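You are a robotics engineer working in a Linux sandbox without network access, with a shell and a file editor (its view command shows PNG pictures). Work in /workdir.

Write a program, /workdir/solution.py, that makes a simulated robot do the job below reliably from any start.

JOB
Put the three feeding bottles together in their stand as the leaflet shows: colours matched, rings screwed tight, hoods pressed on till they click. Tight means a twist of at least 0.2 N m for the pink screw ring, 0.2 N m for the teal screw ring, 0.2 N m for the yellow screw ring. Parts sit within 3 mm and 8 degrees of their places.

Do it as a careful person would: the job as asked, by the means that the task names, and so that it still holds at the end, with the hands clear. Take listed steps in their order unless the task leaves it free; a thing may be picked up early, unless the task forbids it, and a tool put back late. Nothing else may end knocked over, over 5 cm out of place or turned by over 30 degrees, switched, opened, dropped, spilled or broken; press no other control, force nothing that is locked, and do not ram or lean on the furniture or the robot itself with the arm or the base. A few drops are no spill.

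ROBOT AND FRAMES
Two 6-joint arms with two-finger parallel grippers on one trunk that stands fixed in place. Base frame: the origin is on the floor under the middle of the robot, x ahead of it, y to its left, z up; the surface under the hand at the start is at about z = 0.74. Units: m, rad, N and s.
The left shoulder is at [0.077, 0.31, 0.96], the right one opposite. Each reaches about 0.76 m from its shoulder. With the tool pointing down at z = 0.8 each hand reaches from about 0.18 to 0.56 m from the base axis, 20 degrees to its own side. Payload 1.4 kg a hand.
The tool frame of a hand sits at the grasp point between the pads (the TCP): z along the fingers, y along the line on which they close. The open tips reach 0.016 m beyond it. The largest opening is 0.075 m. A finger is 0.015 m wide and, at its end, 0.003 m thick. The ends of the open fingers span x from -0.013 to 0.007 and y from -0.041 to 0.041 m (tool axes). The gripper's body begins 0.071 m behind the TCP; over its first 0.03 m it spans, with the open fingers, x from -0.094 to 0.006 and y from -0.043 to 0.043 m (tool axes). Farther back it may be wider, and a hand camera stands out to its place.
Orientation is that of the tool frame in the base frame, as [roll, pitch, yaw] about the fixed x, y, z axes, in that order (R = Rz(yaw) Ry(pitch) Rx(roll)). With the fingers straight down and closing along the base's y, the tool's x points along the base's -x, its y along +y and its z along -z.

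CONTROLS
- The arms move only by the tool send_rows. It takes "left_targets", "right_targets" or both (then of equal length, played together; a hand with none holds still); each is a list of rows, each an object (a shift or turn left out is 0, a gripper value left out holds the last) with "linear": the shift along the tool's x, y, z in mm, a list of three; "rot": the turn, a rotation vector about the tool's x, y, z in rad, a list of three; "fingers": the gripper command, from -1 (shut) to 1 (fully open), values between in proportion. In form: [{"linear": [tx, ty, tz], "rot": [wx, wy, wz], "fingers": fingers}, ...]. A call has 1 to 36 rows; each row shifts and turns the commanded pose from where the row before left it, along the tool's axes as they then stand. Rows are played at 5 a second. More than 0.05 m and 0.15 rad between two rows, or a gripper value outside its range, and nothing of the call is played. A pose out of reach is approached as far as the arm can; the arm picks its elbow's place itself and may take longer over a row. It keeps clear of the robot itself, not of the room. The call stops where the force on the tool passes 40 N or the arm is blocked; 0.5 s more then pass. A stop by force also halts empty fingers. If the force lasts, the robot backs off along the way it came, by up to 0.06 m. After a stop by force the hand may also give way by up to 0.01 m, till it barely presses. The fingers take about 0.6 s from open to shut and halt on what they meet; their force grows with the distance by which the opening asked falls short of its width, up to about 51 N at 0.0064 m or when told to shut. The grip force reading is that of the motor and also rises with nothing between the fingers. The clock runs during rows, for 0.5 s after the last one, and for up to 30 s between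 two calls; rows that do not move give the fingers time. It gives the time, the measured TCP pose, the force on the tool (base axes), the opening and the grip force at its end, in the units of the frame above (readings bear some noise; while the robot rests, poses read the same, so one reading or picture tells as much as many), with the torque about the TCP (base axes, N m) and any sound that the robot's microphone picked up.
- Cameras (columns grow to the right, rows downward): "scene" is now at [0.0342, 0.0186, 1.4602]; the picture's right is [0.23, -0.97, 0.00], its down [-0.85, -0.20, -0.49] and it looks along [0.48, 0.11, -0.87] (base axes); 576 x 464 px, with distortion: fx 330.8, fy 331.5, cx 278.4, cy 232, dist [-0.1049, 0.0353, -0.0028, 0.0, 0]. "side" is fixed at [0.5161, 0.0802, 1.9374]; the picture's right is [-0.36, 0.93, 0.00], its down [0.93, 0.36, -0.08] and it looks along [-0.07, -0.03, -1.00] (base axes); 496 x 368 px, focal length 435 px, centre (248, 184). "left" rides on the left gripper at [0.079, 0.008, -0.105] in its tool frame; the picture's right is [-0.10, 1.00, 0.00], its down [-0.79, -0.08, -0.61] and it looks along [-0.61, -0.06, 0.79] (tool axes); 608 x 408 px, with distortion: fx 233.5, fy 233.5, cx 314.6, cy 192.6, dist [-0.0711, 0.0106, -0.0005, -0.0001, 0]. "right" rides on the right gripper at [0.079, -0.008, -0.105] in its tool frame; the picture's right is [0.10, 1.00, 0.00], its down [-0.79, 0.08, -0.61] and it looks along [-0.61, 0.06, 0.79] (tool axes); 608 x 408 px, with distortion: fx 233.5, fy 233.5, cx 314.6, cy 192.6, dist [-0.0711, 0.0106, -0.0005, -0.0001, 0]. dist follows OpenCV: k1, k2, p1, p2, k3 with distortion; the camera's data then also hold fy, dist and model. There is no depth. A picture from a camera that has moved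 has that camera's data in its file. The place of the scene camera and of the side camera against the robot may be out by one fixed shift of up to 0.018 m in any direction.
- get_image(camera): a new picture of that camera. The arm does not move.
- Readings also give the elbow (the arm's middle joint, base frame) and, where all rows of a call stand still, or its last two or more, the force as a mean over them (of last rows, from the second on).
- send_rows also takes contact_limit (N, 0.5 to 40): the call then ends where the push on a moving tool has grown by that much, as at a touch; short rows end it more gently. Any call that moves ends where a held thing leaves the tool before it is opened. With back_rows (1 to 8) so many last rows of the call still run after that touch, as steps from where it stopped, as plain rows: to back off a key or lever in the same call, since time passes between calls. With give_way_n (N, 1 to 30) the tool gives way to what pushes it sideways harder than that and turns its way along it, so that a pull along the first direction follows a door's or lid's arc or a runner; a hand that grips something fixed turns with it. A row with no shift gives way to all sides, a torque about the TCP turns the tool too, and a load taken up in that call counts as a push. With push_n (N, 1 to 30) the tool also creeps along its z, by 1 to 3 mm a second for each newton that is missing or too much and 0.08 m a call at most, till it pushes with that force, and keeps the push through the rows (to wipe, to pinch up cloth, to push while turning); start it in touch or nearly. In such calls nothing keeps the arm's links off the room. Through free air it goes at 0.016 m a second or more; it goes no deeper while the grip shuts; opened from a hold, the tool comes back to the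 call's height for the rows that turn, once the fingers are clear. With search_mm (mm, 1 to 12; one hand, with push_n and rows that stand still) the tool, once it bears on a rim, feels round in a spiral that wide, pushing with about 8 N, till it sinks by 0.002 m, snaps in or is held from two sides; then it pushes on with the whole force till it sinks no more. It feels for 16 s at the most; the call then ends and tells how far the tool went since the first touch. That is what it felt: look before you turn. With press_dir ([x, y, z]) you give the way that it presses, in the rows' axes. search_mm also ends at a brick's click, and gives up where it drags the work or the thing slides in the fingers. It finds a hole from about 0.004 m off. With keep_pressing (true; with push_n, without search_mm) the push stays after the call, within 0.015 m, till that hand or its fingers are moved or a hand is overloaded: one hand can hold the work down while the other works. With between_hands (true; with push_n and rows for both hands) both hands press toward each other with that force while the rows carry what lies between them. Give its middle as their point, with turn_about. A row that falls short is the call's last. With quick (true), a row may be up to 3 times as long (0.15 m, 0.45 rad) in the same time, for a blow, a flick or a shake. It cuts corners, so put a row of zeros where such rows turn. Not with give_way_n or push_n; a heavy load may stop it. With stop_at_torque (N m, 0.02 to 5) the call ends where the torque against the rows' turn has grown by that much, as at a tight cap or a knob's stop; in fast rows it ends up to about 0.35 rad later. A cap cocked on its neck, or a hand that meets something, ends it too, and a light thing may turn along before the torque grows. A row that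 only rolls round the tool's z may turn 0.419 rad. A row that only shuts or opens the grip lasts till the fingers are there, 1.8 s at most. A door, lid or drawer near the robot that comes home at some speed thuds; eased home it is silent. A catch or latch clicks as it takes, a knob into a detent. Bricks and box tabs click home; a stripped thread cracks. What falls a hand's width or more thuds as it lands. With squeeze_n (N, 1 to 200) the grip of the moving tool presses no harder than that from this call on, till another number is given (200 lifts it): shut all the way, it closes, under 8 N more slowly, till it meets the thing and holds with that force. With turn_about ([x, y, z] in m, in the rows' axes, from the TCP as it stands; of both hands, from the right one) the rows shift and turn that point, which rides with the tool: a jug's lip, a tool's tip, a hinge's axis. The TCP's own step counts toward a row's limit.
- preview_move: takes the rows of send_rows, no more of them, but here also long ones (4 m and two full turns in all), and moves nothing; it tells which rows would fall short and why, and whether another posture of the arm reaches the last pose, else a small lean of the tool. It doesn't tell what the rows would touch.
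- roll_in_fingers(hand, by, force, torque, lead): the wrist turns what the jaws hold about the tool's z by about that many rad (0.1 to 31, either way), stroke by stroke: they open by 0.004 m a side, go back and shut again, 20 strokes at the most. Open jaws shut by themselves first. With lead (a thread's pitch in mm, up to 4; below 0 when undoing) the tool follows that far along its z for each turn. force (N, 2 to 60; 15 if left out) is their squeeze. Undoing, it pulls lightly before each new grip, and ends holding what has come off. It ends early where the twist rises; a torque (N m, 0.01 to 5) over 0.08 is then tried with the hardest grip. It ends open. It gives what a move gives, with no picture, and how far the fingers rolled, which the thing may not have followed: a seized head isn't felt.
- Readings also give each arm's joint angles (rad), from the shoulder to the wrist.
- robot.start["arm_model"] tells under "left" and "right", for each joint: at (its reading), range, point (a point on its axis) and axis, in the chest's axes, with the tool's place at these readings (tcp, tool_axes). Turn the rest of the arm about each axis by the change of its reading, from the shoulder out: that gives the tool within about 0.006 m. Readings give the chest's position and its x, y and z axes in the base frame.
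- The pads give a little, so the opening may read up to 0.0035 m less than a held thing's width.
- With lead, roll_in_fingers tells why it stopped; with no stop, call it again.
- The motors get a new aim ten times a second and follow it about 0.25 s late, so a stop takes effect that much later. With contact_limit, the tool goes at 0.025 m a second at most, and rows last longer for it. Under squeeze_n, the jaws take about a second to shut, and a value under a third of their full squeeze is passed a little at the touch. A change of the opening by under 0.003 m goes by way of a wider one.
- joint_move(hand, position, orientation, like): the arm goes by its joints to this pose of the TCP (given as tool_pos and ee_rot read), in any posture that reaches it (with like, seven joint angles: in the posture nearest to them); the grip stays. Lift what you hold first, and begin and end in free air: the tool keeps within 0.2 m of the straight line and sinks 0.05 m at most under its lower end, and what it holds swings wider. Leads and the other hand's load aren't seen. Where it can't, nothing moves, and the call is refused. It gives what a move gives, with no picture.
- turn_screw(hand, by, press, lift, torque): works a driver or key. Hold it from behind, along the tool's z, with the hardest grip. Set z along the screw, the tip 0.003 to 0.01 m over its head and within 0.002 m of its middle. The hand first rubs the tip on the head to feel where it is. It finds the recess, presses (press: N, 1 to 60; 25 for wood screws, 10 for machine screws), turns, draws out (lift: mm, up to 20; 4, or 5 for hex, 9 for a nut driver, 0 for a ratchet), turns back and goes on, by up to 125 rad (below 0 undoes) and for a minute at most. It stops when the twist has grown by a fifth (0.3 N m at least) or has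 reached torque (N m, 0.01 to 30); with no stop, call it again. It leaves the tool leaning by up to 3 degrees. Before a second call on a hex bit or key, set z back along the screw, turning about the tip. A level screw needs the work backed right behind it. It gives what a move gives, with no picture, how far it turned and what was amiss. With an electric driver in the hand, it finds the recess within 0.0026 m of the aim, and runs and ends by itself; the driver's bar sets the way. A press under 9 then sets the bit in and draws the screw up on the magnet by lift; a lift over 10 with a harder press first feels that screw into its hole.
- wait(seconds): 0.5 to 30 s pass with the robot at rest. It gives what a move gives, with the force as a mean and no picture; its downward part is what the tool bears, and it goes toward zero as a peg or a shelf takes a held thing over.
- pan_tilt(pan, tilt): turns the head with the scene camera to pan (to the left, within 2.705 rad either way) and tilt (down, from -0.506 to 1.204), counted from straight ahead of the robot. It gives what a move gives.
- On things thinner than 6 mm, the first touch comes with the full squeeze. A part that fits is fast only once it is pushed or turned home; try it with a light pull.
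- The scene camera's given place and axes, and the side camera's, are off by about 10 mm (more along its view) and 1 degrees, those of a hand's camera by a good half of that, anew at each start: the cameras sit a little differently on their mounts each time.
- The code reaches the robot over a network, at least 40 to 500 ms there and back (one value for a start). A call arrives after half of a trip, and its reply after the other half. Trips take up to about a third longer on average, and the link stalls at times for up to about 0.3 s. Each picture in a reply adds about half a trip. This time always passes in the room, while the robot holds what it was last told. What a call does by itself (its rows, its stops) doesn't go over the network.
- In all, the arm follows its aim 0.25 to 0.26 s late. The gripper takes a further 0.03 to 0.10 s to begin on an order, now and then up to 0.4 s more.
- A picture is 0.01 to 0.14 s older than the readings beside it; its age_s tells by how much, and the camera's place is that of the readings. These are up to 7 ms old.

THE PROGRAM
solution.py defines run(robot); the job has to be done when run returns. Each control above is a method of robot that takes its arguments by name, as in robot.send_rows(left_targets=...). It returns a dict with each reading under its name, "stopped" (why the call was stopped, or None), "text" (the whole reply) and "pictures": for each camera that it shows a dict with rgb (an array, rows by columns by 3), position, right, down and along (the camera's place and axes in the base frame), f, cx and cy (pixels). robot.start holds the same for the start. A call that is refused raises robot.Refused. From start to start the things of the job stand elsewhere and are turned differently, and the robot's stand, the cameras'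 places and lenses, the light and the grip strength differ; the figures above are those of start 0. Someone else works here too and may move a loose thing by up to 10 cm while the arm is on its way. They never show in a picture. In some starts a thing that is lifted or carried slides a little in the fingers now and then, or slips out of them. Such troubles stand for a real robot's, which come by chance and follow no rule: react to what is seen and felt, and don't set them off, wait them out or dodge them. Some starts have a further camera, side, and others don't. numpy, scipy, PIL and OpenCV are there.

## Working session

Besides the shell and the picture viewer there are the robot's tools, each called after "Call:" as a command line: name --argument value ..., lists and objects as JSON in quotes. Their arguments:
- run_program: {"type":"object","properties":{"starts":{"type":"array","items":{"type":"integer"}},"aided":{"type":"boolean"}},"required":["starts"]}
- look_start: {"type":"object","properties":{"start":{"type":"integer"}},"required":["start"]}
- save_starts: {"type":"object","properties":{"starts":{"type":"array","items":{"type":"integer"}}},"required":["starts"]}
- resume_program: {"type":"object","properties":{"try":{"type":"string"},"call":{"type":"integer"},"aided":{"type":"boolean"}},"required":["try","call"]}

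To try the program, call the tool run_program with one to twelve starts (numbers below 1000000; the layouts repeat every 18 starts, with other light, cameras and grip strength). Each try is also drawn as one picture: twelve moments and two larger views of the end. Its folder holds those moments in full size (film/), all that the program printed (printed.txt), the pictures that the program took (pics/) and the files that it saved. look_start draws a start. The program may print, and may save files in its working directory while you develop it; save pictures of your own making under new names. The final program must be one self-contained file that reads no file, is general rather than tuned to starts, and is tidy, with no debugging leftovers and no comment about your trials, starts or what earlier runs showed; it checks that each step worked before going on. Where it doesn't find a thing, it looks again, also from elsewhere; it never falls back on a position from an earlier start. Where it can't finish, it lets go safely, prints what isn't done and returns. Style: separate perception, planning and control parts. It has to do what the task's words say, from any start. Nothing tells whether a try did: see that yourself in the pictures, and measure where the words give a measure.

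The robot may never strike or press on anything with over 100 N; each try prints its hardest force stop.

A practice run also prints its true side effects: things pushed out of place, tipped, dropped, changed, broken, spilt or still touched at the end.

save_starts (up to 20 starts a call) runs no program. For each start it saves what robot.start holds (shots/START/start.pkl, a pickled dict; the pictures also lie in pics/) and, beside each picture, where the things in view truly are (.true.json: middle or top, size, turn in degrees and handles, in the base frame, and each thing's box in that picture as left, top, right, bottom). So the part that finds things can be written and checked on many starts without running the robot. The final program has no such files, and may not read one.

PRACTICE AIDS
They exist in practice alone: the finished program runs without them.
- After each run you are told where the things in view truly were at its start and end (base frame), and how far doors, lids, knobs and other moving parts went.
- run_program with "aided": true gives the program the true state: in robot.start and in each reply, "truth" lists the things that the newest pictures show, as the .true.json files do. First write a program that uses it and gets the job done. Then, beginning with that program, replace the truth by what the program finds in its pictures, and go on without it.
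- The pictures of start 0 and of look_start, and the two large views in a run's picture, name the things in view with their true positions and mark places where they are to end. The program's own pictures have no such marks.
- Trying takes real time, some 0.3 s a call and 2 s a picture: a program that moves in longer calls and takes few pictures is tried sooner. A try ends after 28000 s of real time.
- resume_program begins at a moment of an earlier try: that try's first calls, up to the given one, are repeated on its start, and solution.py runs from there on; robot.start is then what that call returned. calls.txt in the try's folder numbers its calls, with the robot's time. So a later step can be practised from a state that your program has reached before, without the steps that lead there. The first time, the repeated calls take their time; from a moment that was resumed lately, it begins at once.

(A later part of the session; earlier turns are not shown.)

```bash
cd /workdir && grep -n "def handle_turn" -A22 src/e_job.py; python3 build.py final && awk 'length>120' solution.py | wc -l; python3 -m pyflakes solution.py 2>&1 | head; python3 -c "import solution" && cp solution.py final_056.py && rm -rf src_056 && cp -r src src_056; md5sum solution.py; wc -l solution.py; grep -n "open(\|imwrite\|pickle\|truth" solution.py | grep -v "arm.open\|def open"
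```

```text
421:    def handle_turn(self, colour, doubt):
422-        """Look how far a bottle's handles stand turned, anticlockwise, from the line of the stand."""
423-        collar = self.world.part("collar", colour)
424-        arm = min(self.arms.values(), key=lambda arm: norm(arm.tool.position - collar.position))
425-        collar.loosen(collar.spread(0, (0, 0, doubt)))
426-        used = []
427-        for _ in range(4):
428-            if used:
429-                self.look_at(arm, collar, arm.tool.pose, used[1:])
430-            picture = self.link.picture(arm.hand)
431-            self.world.track(picture, leave_out=[collar])
432-            if self.world.find_turn(picture, collar):
433-                break
434-            used.append(picture.camera.position)
435-        else:
436-            self.check_upright(arm, colour)
437-        return wrap(yaw_of(collar.pose) - yaw_of(self.world.stand.pose), np.pi)
438-
439-    def screw(self, ring):
440-        """Turn a ring down its thread until the twist is high, or until it takes the held-down bottle along."""
441-        colour, handles, hard_strokes = ring.colour, self.handle_turn(ring.colour, 2), 0
442-        for _ in range(30):
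443-            left = THREAD_TURN - self.turned[colour]
0
python3.13: No module named pyflakes
e8a39ba19a026a843a1820a40af4515a  solution.py
2681 solution.py
```

Call:
run_program --starts '[164,165,166,167,168,169,170,171,172,173]' --aided false

```text
start 164: the program ran to its end; ended at 1440 s after 662 calls; force stops 0; side effects: none; picture: runs/057_start164/film.png
truly, at the start (base frame, m): white bottle stand middle [0.455, 0.175, 0.754], turned -90.0 degrees; pink feeding bottle middle [0.344, 0.342, 0.802], turned -120.0 degrees; pink handle collar middle [0.556, 0.576, 0.761], turned -30.0 degrees; vent straw middle [0.652, -0.256, 0.753], turned -81.0 degrees; teat middle [0.615, -0.083, 0.76], turned 118.0 degrees; teal feeding bottle middle [0.558, 0.34, 0.802], turned 163.0 degrees; teal handle collar middle [0.285, 0.495, 0.769], turned -126.0 degrees; vent straw middle [0.518, -0.059, 0.755], turned -177.0 degrees; teat middle [0.351, -0.198, 0.764], turned -62.0 degrees; yellow feeding bottle middle [0.299, 0.187, 0.802], turned -63.0 degrees; yellow handle collar middle [0.43, 0.557, 0.775], turned -90.0 degrees; vent straw middle [0.372, -0.113, 0.757], turned 98.0 degrees; teat middle [0.457, -0.129, 0.764], turned -74.0 degrees; pink screw ring middle [0.476, -0.401, 0.75], turned 91.0 degrees; pink teat hood middle [0.307, 0.031, 0.766], turned 10.0 degrees; teal screw ring middle [0.312, -0.085, 0.754], turned -90.0 degrees
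truly, at the end (base frame, m): white bottle stand middle [0.432, 0.147, 0.754], turned -95.0 degrees; pink feeding bottle middle [0.446, 0.271, 0.808], turned -133.0 degrees; pink handle collar middle [0.446, 0.271, 0.825], turned -95.0 degrees; vent straw middle [0.652, -0.256, 0.753], turned -81.0 degrees; teat middle [0.615, -0.083, 0.76], turned 118.0 degrees; teal feeding bottle middle [0.435, 0.146, 0.808], turned 136.0 degrees; teal handle collar middle [0.435, 0.147, 0.825], turned 84.0 degrees; vent straw middle [0.446, 0.271, 0.841], turned 18.0 degrees; teat middle [0.446, 0.271, 0.892], turned -39.0 degrees; yellow feeding bottle middle [0.323, 0.16, 0.802], turned -38.0 degrees; yellow handle collar middle [0.428, 0.551, 0.775], turned -92.0 degrees; vent straw middle [0.435, 0.147, 0.841], turned 170.0 degrees; teat middle [0.435, 0.146, 0.892], turned -29.0 degrees; pink screw ring middle [0.446, 0.271, 0.867], turned 35.0 degrees; pink teat hood middle [0.446, 0.271, 0.898], turned 58.0 degrees; teal screw ring middle [0.435, 0.146, 0.867], turned -161.0 degrees
The bottle of the pink bottle: done
The bottle of the yellow bottle: the yellow bottle is not in its seat
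The bottle of the teal bottle: done
The bottle of the yellow bottle: the left hand is held off its aim
The bottle of the yellow bottle: the left hand is held off its aim
The bottle of the yellow bottle: the left hand is held off its aim
The bottle of the yellow bottle: the stand is not where it was
The bottle of the yellow bottle: the left hand is held off its aim
The bottle of the yellow bottle: the left hand is held off its aim
The bottle of the yellow bottle: the left hand is held off its aim
The collar of the teal bottle: the teal collar did not go down into its seat
The collar of the teal bottle: done
The collar of the pink bottle: done
The straw of the teal bottle: done
The straw of the pink bottle: done
The teat of the teal bottle: done
The teat of the pink bottle: done
The ring of the teal bottle: done, 536 degrees down its thread
The ring of the pink bottle: done, 539 degrees down its thread
The hood of the pink bottle: done
The hood of the teal bottle: done
The handles of the pink bottle: done
The handles of the teal bottle: done
Not done: bottle of the yellow bottle, collar of the yellow bottle, straw of the yellow bottle, teat of the yellow bottle, ring of the yellow bottle, hood of the yellow bottle, handles of the yellow bottle

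start 165: the program ran to its end; ended at 539 s after 298 calls; force stops 0; side effects: feeder vent is still touched; picture: runs/057_start165/film.png
truly, at the start (base frame, m): white bottle stand middle [0.405, 0.225, 0.754], turned -90.0 degrees; pink feeding bottle middle [0.38, 0.49, 0.806], turned -90.0 degrees; pink handle collar middle [0.564, 0.586, 0.756], turned 12.0 degrees; vent straw middle [0.247, 0.149, 0.753], turned -125.0 degrees; teat middle [0.315, 0.076, 0.76], turned 28.0 degrees; teal feeding bottle middle [0.516, 0.183, 0.802], turned -102.0 degrees; teal handle collar middle [0.263, 0.701, 0.769], turned -122.0 degrees; vent straw middle [0.494, 0.054, 0.753], turned 161.0 degrees; teat middle [0.237, 0.079, 0.76], turned -170.0 degrees; yellow feeding bottle middle [0.261, 0.377, 0.802], turned -81.0 degrees; yellow handle collar middle [0.38, 0.607, 0.775], turned -90.0 degrees; vent straw middle [0.221, -0.285, 0.753], turned -44.0 degrees; teat middle [0.331, -0.079, 0.764], turned 25.0 degrees; pink screw ring middle [0.374, -0.187, 0.754], turned -106.0 degrees; pink teat hood middle [0.628, -0.152, 0.766], turned 77.0 degrees; teal screw ring middle [0.262, -0.035, 0.754], turned -90.0 degrees
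truly, at the end (base frame, m): white bottle stand middle [0.405, 0.225, 0.754], turned -90.0 degrees; pink feeding bottle middle [0.409, 0.349, 0.808], turned -116.0 degrees; pink handle collar middle [0.409, 0.349, 0.825], turned 85.0 degrees; vent straw middle [0.409, 0.1, 0.841], turned 107.0 degrees; teat middle [0.315, 0.076, 0.76], turned 28.0 degrees; teal feeding bottle middle [0.408, 0.225, 0.808], turned -101.0 degrees; teal handle collar middle [0.408, 0.225, 0.825], turned 90.0 degrees; vent straw middle [0.408, 0.225, 0.841], turned 57.0 degrees; teat middle [0.237, 0.079, 0.76], turned -170.0 degrees; yellow feeding bottle middle [0.409, 0.101, 0.808], turned -133.0 degrees; yellow handle collar middle [0.408, 0.101, 0.825], turned 90.0 degrees; vent straw middle [0.228, -0.279, 0.87], turned -50.0 degrees; teat middle [0.331, -0.079, 0.764], turned 25.0 degrees; pink screw ring middle [0.374, -0.187, 0.754], turned -106.0 degrees; pink teat hood middle [0.628, -0.152, 0.766], turned 77.0 degrees; teal screw ring middle [0.262, -0.035, 0.754], turned -90.0 degrees
straw of the yellow bottle: done
The straw of the pink bottle: the right arm fell short
The straw of the pink bottle: the right arm fell short
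The straw of the pink bottle: joint_move was refused: it found no way there; nothing moved
The straw of the pink bottle: joint_move was refused: it found no way there; nothing moved
The straw of the pink bottle: joint_move was refused: it found no way there; nothing moved
The straw of the pink bottle: joint_move was refused: it found no way there; nothing moved
The straw of the pink bottle: joint_move was refused: it found no way there; nothing moved
The teat of the teal bottle: joint_move was refused: it found no way there; nothing moved
The teat of the teal bottle: joint_move was refused: it found no way there; nothing moved
The teat of the teal bottle: joint_move was refused: it found no way there; nothing moved
The teat of the teal bottle: joint_move was refused: it found no way there; nothing moved
The teat of the teal bottle: joint_move was refused: it found no way there; nothing moved
The teat of the teal bottle: joint_move was refused: it found no way there; nothing moved
The teat of the teal bottle: joint_move was refused: it found no way there; nothing moved
The teat of the teal bottle: joint_move was refused: it found no way there; nothing moved
The teat of the yellow bottle: joint_move was refused: it found no way there; nothing moved
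The teat of the yellow bottle: joint_move was refused: it found no way there; nothing moved
The teat of the yellow bottle: joint_move was refused: it found no way there; nothing moved
The teat of the yellow bottle: joint_move was refused: it found no way there; nothing moved
The teat of the yellow bottle: joint_move was refused: it found no way there; nothing moved
The teat of the yellow bottle: joint_move was refused: it found no way there; nothing moved
The teat of the yellow bottle: joint_move was refused: it found no way there; nothing moved
The teat of the yellow bottle: joint_move was refused: it found no way there; nothing moved
The right arm stays where it is: joint_move was refused: it found no way there; nothing moved
Not done: straw of the pink bottle, teat of the pink bottle, teat of the teal bottle, teat of the yellow bottle, ring of the pink bottle, ring of the teal bottle, ring of the yellow bottle, hood of the pink bottle, hood of the teal bottle, hood of the yellow bottle, handles of the pink bottle, handles of the teal bottle, handles of the yellow bottle

start 166: the program ran to its end; ended at 2026 s after 877 calls; force stops 0; side effects: none; picture: runs/057_start166/film.png
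truly, at the start (base frame, m): white bottle stand middle [0.404, 0.191, 0.754], turned 75.0 degrees; pink feeding bottle middle [0.463, 0.508, 0.806], turned 35.0 degrees; pink handle collar middle [0.582, 0.593, 0.769], turned -110.0 degrees; vent straw middle [0.261, 0.069, 0.753], turned 6.0 degrees; teat middle [0.351, -0.388, 0.76], turned -90.0 degrees; teal feeding bottle middle [0.581, 0.282, 0.802], turned -165.0 degrees; teal handle collar middle [0.275, 0.576, 0.757], turned -88.0 degrees; vent straw middle [0.396, -0.093, 0.757], turned -55.0 degrees; teat middle [0.392, -0.173, 0.764], turned -90.0 degrees; yellow feeding bottle middle [0.338, 0.44, 0.806], turned -90.0 degrees; yellow handle collar middle [0.419, 0.63, 0.756], turned 153.0 degrees; vent straw middle [0.618, -0.08, 0.753], turned -1.0 degrees; teat middle [0.392, -0.261, 0.764], turned -90.0 degrees; pink screw ring middle [0.461, -0.357, 0.75], turned 18.0 degrees; pink teat hood middle [0.568, 0.119, 0.766], turned -169.0 degrees; teal screw ring middle [0.312, -0.085, 0.754], turned -90.0 degrees
truly, at the end (base frame, m): white bottle stand middle [0.404, 0.191, 0.754], turned 75.0 degrees; pink feeding bottle middle [0.369, 0.072, 0.808], turned -31.0 degrees; pink handle collar middle [0.369, 0.072, 0.825], turned 77.0 degrees; vent straw middle [0.4, 0.192, 0.841], turned 73.0 degrees; teat middle [0.4, 0.192, 0.892], turned -31.0 degrees; teal feeding bottle middle [0.4, 0.192, 0.808], turned 178.0 degrees; teal handle collar middle [0.4, 0.192, 0.825], turned -105.0 degrees; vent straw middle [0.432, 0.312, 0.841], turned 145.0 degrees; teat middle [0.432, 0.312, 0.892], turned -28.0 degrees; yellow feeding bottle middle [0.432, 0.312, 0.808], turned -120.0 degrees; yellow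 handle collar middle [0.432, 0.312, 0.825], turned 75.0 degrees; vent straw middle [0.368, 0.072, 0.841], turned 109.0 degrees; teat middle [0.368, 0.072, 0.892], turned -80.0 degrees; pink screw ring middle [0.369, 0.072, 0.867], turned -93.0 degrees; pink teat hood middle [0.369, 0.072, 0.898], turned 116.0 degrees; teal screw ring middle [0.4, 0.192, 0.867], turned 124.0 degrees
The bottle of the yellow bottle: done
The bottle of the pink bottle: done
The bottle of the teal bottle: done
The collar of the pink bottle: done
The collar of the yellow bottle: done
The collar of the teal bottle: done
The straw of the teal bottle: the blue straw is not in its seat
The straw of the yellow bottle: the blue straw is not in its seat
The straw of the pink bottle: done
The straw of the yellow bottle: done
The straw of the teal bottle: done
The teat of the pink bottle: done
The teat of the yellow bottle: done
The teat of the teal bottle: done
The ring of the pink bottle: done, 538 degrees down its thread
The ring of the yellow bottle: done, 540 degrees down its thread
The ring of the teal bottle: done, 535 degrees down its thread
The hood of the pink bottle: done
The hood of the yellow bottle: done
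The hood of the teal bottle: the teal hood has moved
The hood of the teal bottle: done
The handles of the pink bottle: done
The handles of the teal bottle: done
The handles of the yellow bottle: done
All three bottles are put together.

start 167: the program ran to its end; ended at 1635 s after 765 calls; force stops 0; side effects: none; picture: runs/057_start167/film.png
truly, at the start (base frame, m): white bottle stand middle [0.455, 0.225, 0.754], turned -90.0 degrees; pink feeding bottle middle [0.491, 0.521, 0.806], turned -84.0 degrees; pink handle collar middle [0.551, 0.202, 0.767], turned 99.0 degrees; vent straw middle [0.331, 0.031, 0.758], turned 152.0 degrees; teat middle [0.39, -0.125, 0.764], turned 125.0 degrees; teal feeding bottle middle [0.549, 0.368, 0.802], turned 166.0 degrees; teal handle collar middle [0.446, 0.723, 0.769], turned 125.0 degrees; vent straw middle [0.508, -0.068, 0.76], turned 32.0 degrees; teat middle [0.531, -0.283, 0.76], turned 89.0 degrees; yellow feeding bottle middle [0.399, 0.512, 0.806], turned -84.0 degrees; yellow handle collar middle [0.326, 0.334, 0.767], turned 49.0 degrees; vent straw middle [0.406, -0.225, 0.757], turned 105.0 degrees; teat middle [0.367, -0.351, 0.76], turned 153.0 degrees; pink screw ring middle [0.312, -0.211, 0.754], turned -90.0 degrees; pink teat hood middle [0.546, 0.093, 0.766], turned -96.0 degrees; teal screw ring middle [0.312, -0.035, 0.754], turned -90.0 degrees
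truly, at the end (base frame, m): white bottle stand middle [0.455, 0.225, 0.754], turned -90.0 degrees; pink feeding bottle middle [0.458, 0.35, 0.808], turned -101.0 degrees; pink handle collar middle [0.458, 0.35, 0.825], turned 90.0 degrees; vent straw middle [0.458, 0.35, 0.841], turned 82.0 degrees; teat middle [0.458, 0.35, 0.892], turned -180.0 degrees; teal feeding bottle middle [0.459, 0.224, 0.808], turned 150.0 degrees; teal handle collar middle [0.458, 0.224, 0.825], turned 89.0 degrees; vent straw middle [0.459, 0.225, 0.841], turned 147.0 degrees; teat middle [0.458, 0.1, 0.892], turned -143.0 degrees; yellow feeding bottle middle [0.458, 0.099, 0.808], turned -142.0 degrees; yellow handle collar middle [0.458, 0.099, 0.825], turned -89.0 degrees; vent straw middle [0.459, 0.1, 0.841], turned 127.0 degrees; teat middle [0.459, 0.224, 0.892], turned -122.0 degrees; pink screw ring middle [0.458, 0.35, 0.867], turned 138.0 degrees; pink teat hood middle [0.458, 0.35, 0.898], turned -133.0 degrees; teal screw ring middle [0.459, 0.224, 0.867], turned 46.0 degrees
The bottle of the yellow bottle: done
The bottle of the pink bottle: done
The bottle of the teal bottle: done
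The collar of the yellow bottle: done
The collar of the pink bottle: done
The collar of the teal bottle: done
The straw of the yellow bottle: done
The straw of the pink bottle: done
The straw of the teal bottle: done
The teat of the pink bottle: done
The teat of the teal bottle: done
The teat of the yellow bottle: done
The ring of the yellow bottle: done, 540 degrees down its thread
The ring of the teal bottle: done, 535 degrees down its thread
The ring of the pink bottle: done, 535 degrees down its thread
The hood of the teal bottle: done
The hood of the yellow bottle: done
The hood of the pink bottle: done
The handles of the pink bottle: done
The handles of the teal bottle: done
The handles of the yellow bottle: done
All three bottles are put together.

start 168: the program ran to its end; ended at 1407 s after 752 calls; force stops 0; side effects: none; picture: runs/057_start168/film.png
truly, at the start (base frame, m): white bottle stand middle [0.385, 0.135, 0.754], turned -89.0 degrees; pink feeding bottle middle [0.421, 0.397, 0.806], turned -92.0 degrees; pink handle collar middle [0.575, 0.198, 0.767], turned -83.0 degrees; vent straw middle [0.484, 0.106, 0.753], turned -146.0 degrees; teat middle [0.502, -0.059, 0.76], turned -107.0 degrees; teal feeding bottle middle [0.627, 0.401, 0.802], turned 79.0 degrees; teal handle collar middle [0.277, 0.466, 0.769], turned 105.0 degrees; vent straw middle [0.625, -0.378, 0.753], turned 164.0 degrees; teat middle [0.399, -0.258, 0.764], turned -124.0 degrees; yellow feeding bottle middle [0.558, 0.311, 0.802], turned -94.0 degrees; yellow handle collar middle [0.59, 0.518, 0.769], turned -37.0 degrees; vent straw middle [0.463, -0.386, 0.753], turned -84.0 degrees; teat middle [0.332, -0.467, 0.76], turned 94.0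 degrees; pink screw ring middle [0.501, -0.182, 0.754], turned 161.0 degrees; pink teat hood middle [0.278, -0.034, 0.766], turned 91.0 degrees; teal screw ring middle [0.285, 0.056, 0.75], turned 97.0 degrees
truly, at the end (base frame, m): white bottle stand middle [0.385, 0.135, 0.754], turned -89.0 degrees; pink feeding bottle middle [0.386, 0.259, 0.808], turned -114.0 degrees; pink handle collar middle [0.387, 0.26, 0.825], turned 91.0 degrees; vent straw middle [0.386, 0.26, 0.841], turned -20.0 degrees; teat middle [0.386, 0.26, 0.892], turned -17.0 degrees; teal feeding bottle middle [0.388, 0.134, 0.808], turned 41.0 degrees; teal handle collar middle [0.388, 0.134, 0.825], turned -88.0 degrees; vent straw middle [0.388, 0.135, 0.841], turned -47.0 degrees; teat middle [0.388, 0.135, 0.892], turned -25.0 degrees; yellow feeding bottle middle [0.39, 0.01, 0.808], turned -138.0 degrees; yellow handle collar middle [0.39, 0.011, 0.825], turned -89.0 degrees; vent straw middle [0.39, 0.01, 0.841], turned -169.0 degrees; teat middle [0.39, 0.01, 0.892], turned 25.0 degrees; pink screw ring middle [0.386, 0.259, 0.867], turned 48.0 degrees; pink teat hood middle [0.386, 0.259, 0.898], turned 152.0 degrees; teal screw ring middle [0.388, 0.134, 0.867], turned -52.0 degrees
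The bottle of the pink bottle: done
The bottle of the yellow bottle: done
The bottle of the teal bottle: done
The collar of the pink bottle: done
The collar of the yellow bottle: done
The collar of the teal bottle: done
The straw of the teal bottle: done
The straw of the yellow bottle: done
The straw of the pink bottle: done
The teat of the pink bottle: done
The teat of the teal bottle: done
The teat of the yellow bottle: done
The ring of the teal bottle: done, 538 degrees down its thread
The ring of the yellow bottle: done, 538 degrees down its thread
The ring of the pink bottle: done, 558 degrees down its thread
The hood of the yellow bottle: done
The hood of the pink bottle: done
The hood of the teal bottle: done
The handles of the pink bottle: done
The handles of the teal bottle: done
The handles of the yellow bottle: done
All three bottles are put together.

start 169: the program ran to its end; ended at 2050 s after 988 calls; force stops 0; side effects: none; picture: runs/057_start169/film.png
truly, at the start (base frame, m): white bottle stand middle [0.586, 0.133, 0.754], turned -93.0 degrees; pink feeding bottle middle [0.477, 0.413, 0.806], turned -90.0 degrees; pink handle collar middle [0.5, 0.586, 0.761], turned -51.0 degrees; vent straw middle [0.376, 0.08, 0.753], turned -39.0 degrees; teat middle [0.492, -0.033, 0.76], turned 90.0 degrees; teal feeding bottle middle [0.467, 0.184, 0.802], turned 20.0 degrees; teal handle collar middle [0.348, 0.202, 0.767], turned -121.0 degrees; vent straw middle [0.701, -0.359, 0.753], turned -137.0 degrees; teat middle [0.36, -0.024, 0.76], turned 88.0 degrees; yellow feeding bottle middle [0.449, 0.266, 0.802], turned 85.0 degrees; yellow handle collar middle [0.72, 0.491, 0.767], turned -140.0 degrees; vent straw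 middle [0.373, -0.216, 0.758], turned 126.0 degrees; teat middle [0.474, -0.214, 0.764], turned -160.0 degrees; pink screw ring middle [0.472, -0.407, 0.75], turned 180.0 degrees; pink teat hood middle [0.72, -0.139, 0.766], turned -69.0 degrees; teal screw ring middle [0.362, -0.135, 0.754], turned -90.0 degrees
truly, at the end (base frame, m): white bottle stand middle [0.587, 0.133, 0.754], turned -92.0 degrees; pink feeding bottle middle [0.57, 0.281, 0.796], turned -12.0 degrees; pink handle collar middle [0.565, 0.261, 0.794], turned -15.0 degrees; vent straw middle [0.59, 0.132, 0.841], turned 81.0 degrees; teat middle [0.584, 0.008, 0.892], turned 76.0 degrees; teal feeding bottle middle [0.59, 0.133, 0.808], turned 51.0 degrees; teal handle collar middle [0.59, 0.132, 0.825], turned -93.0 degrees; vent straw middle [0.701, -0.359, 0.753], turned -137.0 degrees; teat middle [0.589, 0.132, 0.892], turned 118.0 degrees; yellow feeding bottle middle [0.585, 0.008, 0.808], turned 60.0 degrees; yellow handle collar middle [0.584, 0.007, 0.825], turned 86.0 degrees; vent straw middle [0.584, 0.008, 0.841], turned 116.0 degrees; teat middle [0.474, -0.214, 0.764], turned -160.0 degrees; pink screw ring middle [0.472, -0.407, 0.75], turned 180.0 degrees; pink teat hood middle [0.72, -0.139, 0.766], turned -69.0 degrees; teal screw ring middle [0.59, 0.133, 0.867], turned 118.0 degrees
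The bottle of the pink bottle: done
The bottle of the teal bottle: done
The bottle of the yellow bottle: done
The collar of the teal bottle: done
The collar of the pink bottle: the pink collar is not in its seat
The collar of the yellow bottle: done
The collar of the pink bottle: the pink collar is not where it was
The collar of the pink bottle: the pink collar is not where it was
The collar of the pink bottle: the pink collar is not where it was
The collar of the pink bottle: the pink collar is not where it was
The collar of the pink bottle: the pink collar is not where it was
The collar of the pink bottle: the pink collar is not where it was
The collar of the pink bottle: the pink collar is not where it was
The straw of the teal bottle: done
The straw of the yellow bottle: done
The teat of the teal bottle: done
The teat of the yellow bottle: done
The ring of the yellow bottle: done, 541 degrees down its thread
The ring of the teal bottle: done, 534 degrees down its thread
The hood of the teal bottle: done
The hood of the yellow bottle: done
The handles of the teal bottle: done
The handles of the yellow bottle: done
Not done: collar of the pink bottle, straw of the pink bottle, teat of the pink bottle, ring of the pink bottle, hood of the pink bottle, handles of the pink bottle

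start 170: the program ran to its end; ended at 2175 s after 1090 calls; force stops 0; side effects: none; picture: runs/057_start170/film.png
truly, at the start (base frame, m): white bottle stand middle [0.549, 0.138, 0.754], turned -89.0 degrees; pink feeding bottle middle [0.53, 0.39, 0.806], turned -90.0 degrees; pink handle collar middle [0.643, 0.568, 0.769], turned -141.0 degrees; vent straw middle [0.721, -0.315, 0.753], turned 29.0 degrees; teat middle [0.405, 0.018, 0.76], turned 17.0 degrees; teal feeding bottle middle [0.436, 0.451, 0.806], turned 128.0 degrees; teal handle collar middle [0.788, 0.442, 0.767], turned 157.0 degrees; vent straw middle [0.681, -0.21, 0.756], turned 73.0 degrees; teat middle [0.338, -0.199, 0.76], turned -174.0 degrees; yellow feeding bottle middle [0.448, 0.27, 0.802], turned 164.0 degrees; yellow handle collar middle [0.53, 0.507, 0.775], turned -90.0 degrees; vent straw middle [0.602, -0.256, 0.757], turned -63.0 degrees; teat middle [0.492, -0.311, 0.764], turned -90.0 degrees; pink screw ring middle [0.412, -0.311, 0.754], turned -90.0 degrees; pink teat hood middle [0.409, -0.405, 0.766], turned -121.0 degrees; teal screw ring middle [0.404, 0.131, 0.75], turned 173.0 degrees
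truly, at the end (base frame, m): white bottle stand middle [0.549, 0.138, 0.754], turned -89.0 degrees; pink feeding bottle middle [0.55, 0.263, 0.808], turned -106.0 degrees; pink handle collar middle [0.55, 0.262, 0.825], turned 89.0 degrees; vent straw middle [0.553, 0.138, 0.841], turned 86.0 degrees; teat middle [0.55, 0.262, 0.892], turned 62.0 degrees; teal feeding bottle middle [0.552, 0.138, 0.808], turned 88.0 degrees; teal handle collar middle [0.552, 0.138, 0.825], turned 91.0 degrees; vent straw middle [0.55, 0.262, 0.841], turned 100.0 degrees; teat middle [0.553, 0.138, 0.892], turned 180.0 degrees; yellow feeding bottle middle [0.554, 0.013, 0.808], turned 134.0 degrees; yellow handle collar middle [0.554, 0.013, 0.825], turned 91.0 degrees; vent straw middle [0.553, 0.013, 0.841], turned 72.0 degrees; teat middle [0.553, 0.013, 0.892], turned -19.0 degrees; pink screw ring middle [0.55, 0.263, 0.867], turned -170.0 degrees; pink teat hood middle [0.55, 0.263, 0.898], turned 13.0 degrees; teal screw ring middle [0.552, 0.138, 0.867], turned -3.0 degrees
The bottle of the pink bottle: done
The bottle of the teal bottle: done
The bottle of the yellow bottle: done
The collar of the yellow bottle: done
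The collar of the pink bottle: done
The collar of the teal bottle: done
The straw of the yellow bottle: done
The straw of the teal bottle: the blue straw is not in its seat
The straw of the teal bottle: done
The straw of the pink bottle: out of the right arm's reach
The straw of the pink bottle: done
The teat of the pink bottle: done
The teat of the teal bottle: the white teat did not go down into its seat
The teat of the teal bottle: done
The teat of the yellow bottle: done
The ring of the teal bottle: done, 535 degrees down its thread
The ring of the yellow bottle: done, 535 degrees down its thread
The ring of the pink bottle: done, 538 degrees down its thread
The hood of the yellow bottle: done
The hood of the pink bottle: done
The hood of the teal bottle: done
The handles of the pink bottle: done
The handles of the teal bottle: done
The handles of the yellow bottle: done
All three bottles are put together.

start 171: the program ran to its end; ended at 2277 s after 1014 calls; force stops 0; side effects: none; picture: runs/057_start171/film.png
truly, at the start (base frame, m): white bottle stand middle [0.555, 0.125, 0.754], turned -90.0 degrees; pink feeding bottle middle [0.786, 0.408, 0.802], turned -12.0 degrees; pink handle collar middle [0.679, 0.586, 0.767], turned 121.0 degrees; vent straw middle [0.609, -0.118, 0.761], turned -9.0 degrees; teat middle [0.341, 0.158, 0.76], turned 45.0 degrees; teal feeding bottle middle [0.647, 0.28, 0.802], turned 5.0 degrees; teal handle collar middle [0.415, 0.585, 0.769], turned 86.0 degrees; vent straw middle [0.742, -0.203, 0.753], turned 161.0 degrees; teat middle [0.615, -0.415, 0.76], turned 90.0 degrees; yellow feeding bottle middle [0.447, 0.18, 0.802], turned 137.0 degrees; yellow handle collar middle [0.53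, 0.507, 0.775], turned -90.0 degrees; vent straw middle [0.475, -0.151, 0.757], turned 6.0 degrees; teat middle [0.508, -0.417, 0.76], turned 73.0 degrees; pink screw ring middle [0.427, -0.02, 0.75], turned 135.0 degrees; pink teat hood middle [0.435, -0.44, 0.766], turned -86.0 degrees; teal screw ring middle [0.412, -0.135, 0.754], turned -90.0 degrees
truly, at the end (base frame, m): white bottle stand middle [0.555, 0.124, 0.754], turned -90.0 degrees; pink feeding bottle middle [0.559, 0.25, 0.808], turned -20.0 degrees; pink handle collar middle [0.558, 0.249, 0.825], turned -90.0 degrees; vent straw middle [0.558, 0.124, 0.841], turned 53.0 degrees; teat middle [0.558, 0.25, 0.892], turned 59.0 degrees; teal feeding bottle middle [0.558, 0.124, 0.808], turned -9.0 degrees; teal handle collar middle [0.558, 0.124, 0.825], turned -90.0 degrees; vent straw middle [0.558, 0.25, 0.841], turned 105.0 degrees; teat middle [0.558, 0.124, 0.892], turned 141.0 degrees; yellow feeding bottle middle [0.558, -0.001, 0.808], turned 119.0 degrees; yellow handle collar middle [0.559, -0.001, 0.825], turned -91.0 degrees; vent straw middle [0.559, -0.001, 0.841], turned 126.0 degrees; teat middle [0.559, -0.001, 0.892], turned 95.0 degrees; pink screw ring middle [0.559, 0.25, 0.867], turned -25.0 degrees; pink teat hood middle [0.559, 0.25, 0.898], turned 77.0 degrees; teal screw ring middle [0.558, 0.124, 0.867], turned 122.0 degrees
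The bottle of the yellow bottle: done
The bottle of the teal bottle: done
The bottle of the pink bottle: done
The collar of the teal bottle: done
The collar of the yellow bottle: done
The collar of the pink bottle: the fingers did not close well on the pink collar
The collar of the pink bottle: done
The straw of the yellow bottle: done
The straw of the teal bottle: the blue straw is not in its seat
The straw of the teal bottle: done
The straw of the pink bottle: done
The teat of the pink bottle: done
The teat of the yellow bottle: done
The teat of the teal bottle: done
The ring of the pink bottle: done, 534 degrees down its thread
The ring of the yellow bottle: done, 539 degrees down its thread
The ring of the teal bottle: done, 539 degrees down its thread
The hood of the pink bottle: the pink hood is not where it was
The hood of the teal bottle: done
The hood of the pink bottle: done
The hood of the yellow bottle: done
The handles of the pink bottle: done
The handles of the teal bottle: done
The handles of the yellow bottle: done
All three bottles are put together.

start 172: the program ran to its end; ended at 1437 s after 761 calls; force stops 0; side effects: none; picture: runs/057_start172/film.png
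truly, at the start (base frame, m): white bottle stand middle [0.37, 0.21, 0.754], turned -19.0 degrees; pink feeding bottle middle [0.38, 0.49, 0.806], turned -90.0 degrees; pink handle collar middle [0.526, 0.63, 0.769], turned -36.0 degrees; vent straw middle [0.318, 0.044, 0.753], turned -104.0 degrees; teat middle [0.577, -0.351, 0.76], turned 124.0 degrees; teal feeding bottle middle [0.485, 0.357, 0.802], turned -83.0 degrees; teal handle collar middle [0.246, 0.668, 0.767], turned 54.0 degrees; vent straw middle [0.477, 0.032, 0.758], turned 150.0 degrees; teat middle [0.429, -0.347, 0.76], turned -91.0 degrees; yellow feeding bottle middle [0.332, 0.366, 0.802], turned -121.0 degrees; yellow handle collar middle [0.38, 0.607, 0.775], turned -90.0 degrees; vent straw middle [0.529, -0.13, 0.76], turned 3.0 degrees; teat middle [0.342, -0.211, 0.764], turned -90.0 degrees; pink screw ring middle [0.262, -0.211, 0.754], turned -90.0 degrees; pink teat hood middle [0.701, -0.047, 0.766], turned -74.0 degrees; teal screw ring middle [0.388, 0.045, 0.75], turned 180.0 degrees
truly, at the end (base frame, m): white bottle stand middle [0.37, 0.21, 0.754], turned -19.0 degrees; pink feeding bottle middle [0.253, 0.255, 0.808], turned -137.0 degrees; pink handle collar middle [0.253, 0.254, 0.825], turned -20.0 degrees; vent straw middle [0.254, 0.254, 0.841], turned 144.0 degrees; teat middle [0.37, 0.214, 0.892], turned -177.0 degrees; teal feeding bottle middle [0.371, 0.214, 0.808], turned -98.0 degrees; teal handle collar middle [0.371, 0.214, 0.825], turned -20.0 degrees; vent straw middle [0.371, 0.214, 0.841], turned 121.0 degrees; teat middle [0.254, 0.254, 0.892], turned -21.0 degrees; yellow feeding bottle middle [0.489, 0.173, 0.808], turned -109.0 degrees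; yellow handle collar middle [0.49, 0.172, 0.825], turned 162.0 degrees; vent straw middle [0.489, 0.173, 0.841], turned 177.0 degrees; teat middle [0.489, 0.173, 0.892], turned -53.0 degrees; pink screw ring middle [0.253, 0.255, 0.867], turned -71.0 degrees; pink teat hood middle [0.253, 0.255, 0.898], turned -17.0 degrees; teal screw ring middle [0.371, 0.214, 0.867], turned 69.0 degrees
The bottle of the teal bottle: done
The bottle of the pink bottle: done
The bottle of the yellow bottle: done
The collar of the teal bottle: done
The collar of the yellow bottle: done
The collar of the pink bottle: done
The straw of the pink bottle: done
The straw of the teal bottle: done
The straw of the yellow bottle: done
The teat of the yellow bottle: done
The teat of the pink bottle: done
The teat of the teal bottle: done
The ring of the teal bottle: done, 535 degrees down its thread
The ring of the yellow bottle: done, 534 degrees down its thread
The ring of the pink bottle: done, 538 degrees down its thread
The hood of the yellow bottle: done
The hood of the teal bottle: done
The hood of the pink bottle: done
The handles of the pink bottle: done
The handles of the teal bottle: done
The handles of the yellow bottle: done
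All three bottles are put together.

start 173: the program ran to its end; ended at 1604 s after 831 calls; force stops 0; side effects: none; picture: runs/057_start173/film.png
truly, at the start (base frame, m): white bottle stand middle [0.478, 0.187, 0.754], turned 101.0 degrees; pink feeding bottle middle [0.45, 0.5, 0.806], turned -178.0 degrees; pink handle collar middle [0.435, 0.609, 0.771], turned 177.0 degrees; vent straw middle [0.342, -0.075, 0.761], turned -13.0 degrees; teat middle [0.298, -0.352, 0.76], turned -88.0 degrees; teal feeding bottle middle [0.285, 0.322, 0.802], turned -11.0 degrees; teal handle collar middle [0.303, 0.623, 0.769], turned -32.0 degrees; vent straw middle [0.556, -0.14, 0.755], turned -103.0 degrees; teat middle [0.627, -0.291, 0.76], turned 122.0 degrees; yellow feeding bottle middle [0.284, 0.225, 0.802], turned 40.0 degrees; yellow handle collar middle [0.683, 0.469, 0.767], turned 79.0 degrees; vent straw middle [0.474, -0.365, 0.753], turned 179.0 degrees; teat middle [0.361, 0.038, 0.76], turned -104.0 degrees; pink screw ring middle [0.262, -0.261, 0.754], turned -90.0 degrees; pink teat hood middle [0.421, -0.173, 0.77], turned -90.0 degrees; teal screw ring middle [0.274, 0.064, 0.75], turned -4.0 degrees
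truly, at the end (base frame, m): white bottle stand middle [0.478, 0.187, 0.754], turned 100.0 degrees; pink feeding bottle middle [0.496, 0.063, 0.808], turned 126.0 degrees; pink handle collar middle [0.496, 0.063, 0.825], turned 101.0 degrees; vent straw middle [0.496, 0.063, 0.841], turned 38.0 degrees; teat middle [0.496, 0.063, 0.892], turned 12.0 degrees; teal feeding bottle middle [0.473, 0.186, 0.808], turned -38.0 degrees; teal handle collar middle [0.473, 0.186, 0.825], turned -79.0 degrees; vent straw middle [0.473, 0.187, 0.841], turned 53.0 degrees; teat middle [0.473, 0.187, 0.892], turned 148.0 degrees; yellow feeding bottle middle [0.451, 0.309, 0.808], turned 82.0 degrees; yellow handle collar middle [0.451, 0.309, 0.825], turned 101.0 degrees; vent straw middle [0.451, 0.309, 0.841], turned 159.0 degrees; teat middle [0.451, 0.309, 0.892], turned -49.0 degrees; pink screw ring middle [0.496, 0.063, 0.867], turned -163.0 degrees; pink teat hood middle [0.496, 0.063, 0.898], turned -65.0 degrees; teal screw ring middle [0.473, 0.186, 0.867], turned -158.0 degrees
The bottle of the yellow bottle: done
The bottle of the teal bottle: the left arm fell short
The bottle of the teal bottle: done
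The bottle of the pink bottle: done
The collar of the teal bottle: done
The collar of the pink bottle: done
The collar of the yellow bottle: done
The straw of the pink bottle: done
The straw of the yellow bottle: done
The straw of the teal bottle: done
The teat of the yellow bottle: done
The teat of the pink bottle: done
The teat of the teal bottle: done
The ring of the teal bottle: done, 540 degrees down its thread
The ring of the pink bottle: done, 535 degrees down its thread
The ring of the yellow bottle: done, 540 degrees down its thread
The hood of the pink bottle: done
The hood of the yellow bottle: done
The hood of the teal bottle: done
The handles of the pink bottle: done
The handles of the teal bottle: done
The handles of the yellow bottle: done
All three bottles are put together.
```

```bash
cd /workdir; for d in runs/057_start*; do echo $d $(stat -c '%y' $d/printed.txt | cut -c12-19) $(wc -l < $d/calls.txt); done; grep -n "" runs/057_start165/calls.txt | sed -n '262,285p' | cut -c1-420; ls runs/057_start165; cat pp.py; for r in 046 047 048 049 050 053 054; do for d in runs/${r}_start*; do echo $d $(stat -c '%w %y' $d | cut -c12-19,47-55) $(wc -l < $d/calls.txt); done; done 2>/dev/null | head -40
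```

```text
runs/057_start164 09:33:23 662
runs/057_start165 09:13:15 276
runs/057_start166 09:51:08 877
runs/057_start167 09:38:22 765
runs/057_start168 09:35:00 752
runs/057_start169 09:47:40 988
runs/057_start170 09:51:11 1090
runs/057_start171 09:54:02 1014
runs/057_start172 09:34:59 761
runs/057_start173 09:38:20 831
262:262 510.1 s send_rows
263:263 512.2 s send_rows
264:264 514.1 s send_rows
265:265 516.0 s send_rows
266:266 518.3 s send_rows
267:267 520.1 s send_rows
268:268 522.5 s send_rows
269:269 524.8 s send_rows
270:270 526.8 s send_rows
271:271 529.1 s send_rows
272:272 531.5 s send_rows
273:273 534.1 s send_rows
274:274 536.0 s send_rows
275:275 537.4 s send_rows
276:276 539.3 s send_rows
calls.txt
film
film.png
pics
printed.txt
solution.py
import sys,glob,cv2
from dv import grid
# pp.py run cols scale [x0,y0,x1,y1] calls...   raw pictures of a run without debug hooks
run,cols,sc=sys.argv[1],int(sys.argv[2]),float(sys.argv[3]);a=sys.argv[4:];c=(0,0,9999,9999)
if ',' in a[0]: c=tuple(map(int,a.pop(0).split(',')))
d=glob.glob('/workdir/runs/'+run.replace('_','_start'))[0]
N=[int(l.split()[0]) for l in open(d+'/calls.txt') if 'get_image' in l]
F=sorted((f for f in glob.glob(d+'/pics/*.png') if '/000_' not in f),key=lambda f:int(f.split('/')[-1].split('_')[0]));assert len(F)==len(N),(len(F),len(N))
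def im(n):
    i=cv2.imread(F[N.index(int(n))])[c[1]:c[3],c[0]:c[2]].copy();cv2.putText(i,n,(5,20),0,.6,(255,255,255),2);return i[...,::-1]
grid([im(n) for n in a],cols,sc=sc)
runs/046_start72 00:01:39 00:11:00 125
runs/046_start73 00:01:27 00:09:13 133
runs/046_start76 00:00:00 00:07:46 108
runs/046_start78 00:00:49 00:08:33 114
runs/046_start79 00:00:48 00:10:41 152
runs/046_start80 23:59:58 00:12:09 205
runs/046_start81 00:01:33 00:17:15 253
runs/046_start82 00:00:41 00:14:07 193
runs/046_start85 23:59:56 00:12:56 235
runs/046_start87 00:01:38 00:11:36 146
runs/046_start88 00:00:48 00:13:43 235
runs/046_start89 23:59:58 00:13:48 244
runs/047_start103 00:26:58 01:32:03 876
runs/047_start104 00:27:01 01:20:59 860
runs/047_start105 00:25:37 01:25:22 780
runs/047_start106 00:27:02 01:20:55 774
runs/047_start107 00:27:04 01:20:37 805
runs/047_start90 00:25:38 01:24:57 783
runs/047_start91 00:25:38 01:24:52 875
runs/047_start92 00:26:27 01:24:51 801
runs/047_start94 00:26:23 01:26:24 789
runs/047_start97 00:25:36 01:40:21 1112
runs/047_start98 00:26:18 01:34:01 1087
runs/047_start99 00:26:22 01:45:48 1090
runs/048_start107 01:53:48 02:23:31 820
runs/049_start114 02:30:50 03:39:50 750
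runs/049_start115 02:31:46 03:53:39 994
runs/049_start116 02:30:14 03:43:26 780
runs/049_start117 02:30:13 04:00:49 1076
runs/049_start118 02:30:51 03:43:32 815
runs/049_start119 02:30:13 03:47:12 833
runs/049_start120 02:31:45 03:48:38 878
runs/049_start121 02:30:48 03:54:40 933
runs/049_start122 02:30:50 03:48:49 844
runs/049_start123 02:31:43 03:43:35 789
runs/049_start124 02:31:44 03:49:52 966
runs/049_start125 02:30:14 03:52:36 853
runs/050_start116 04:09:50 04:24:13 225
runs/050_start80 04:09:50 04:25:42 263
runs/050_start98 04:09:51 04:24:51 248
```

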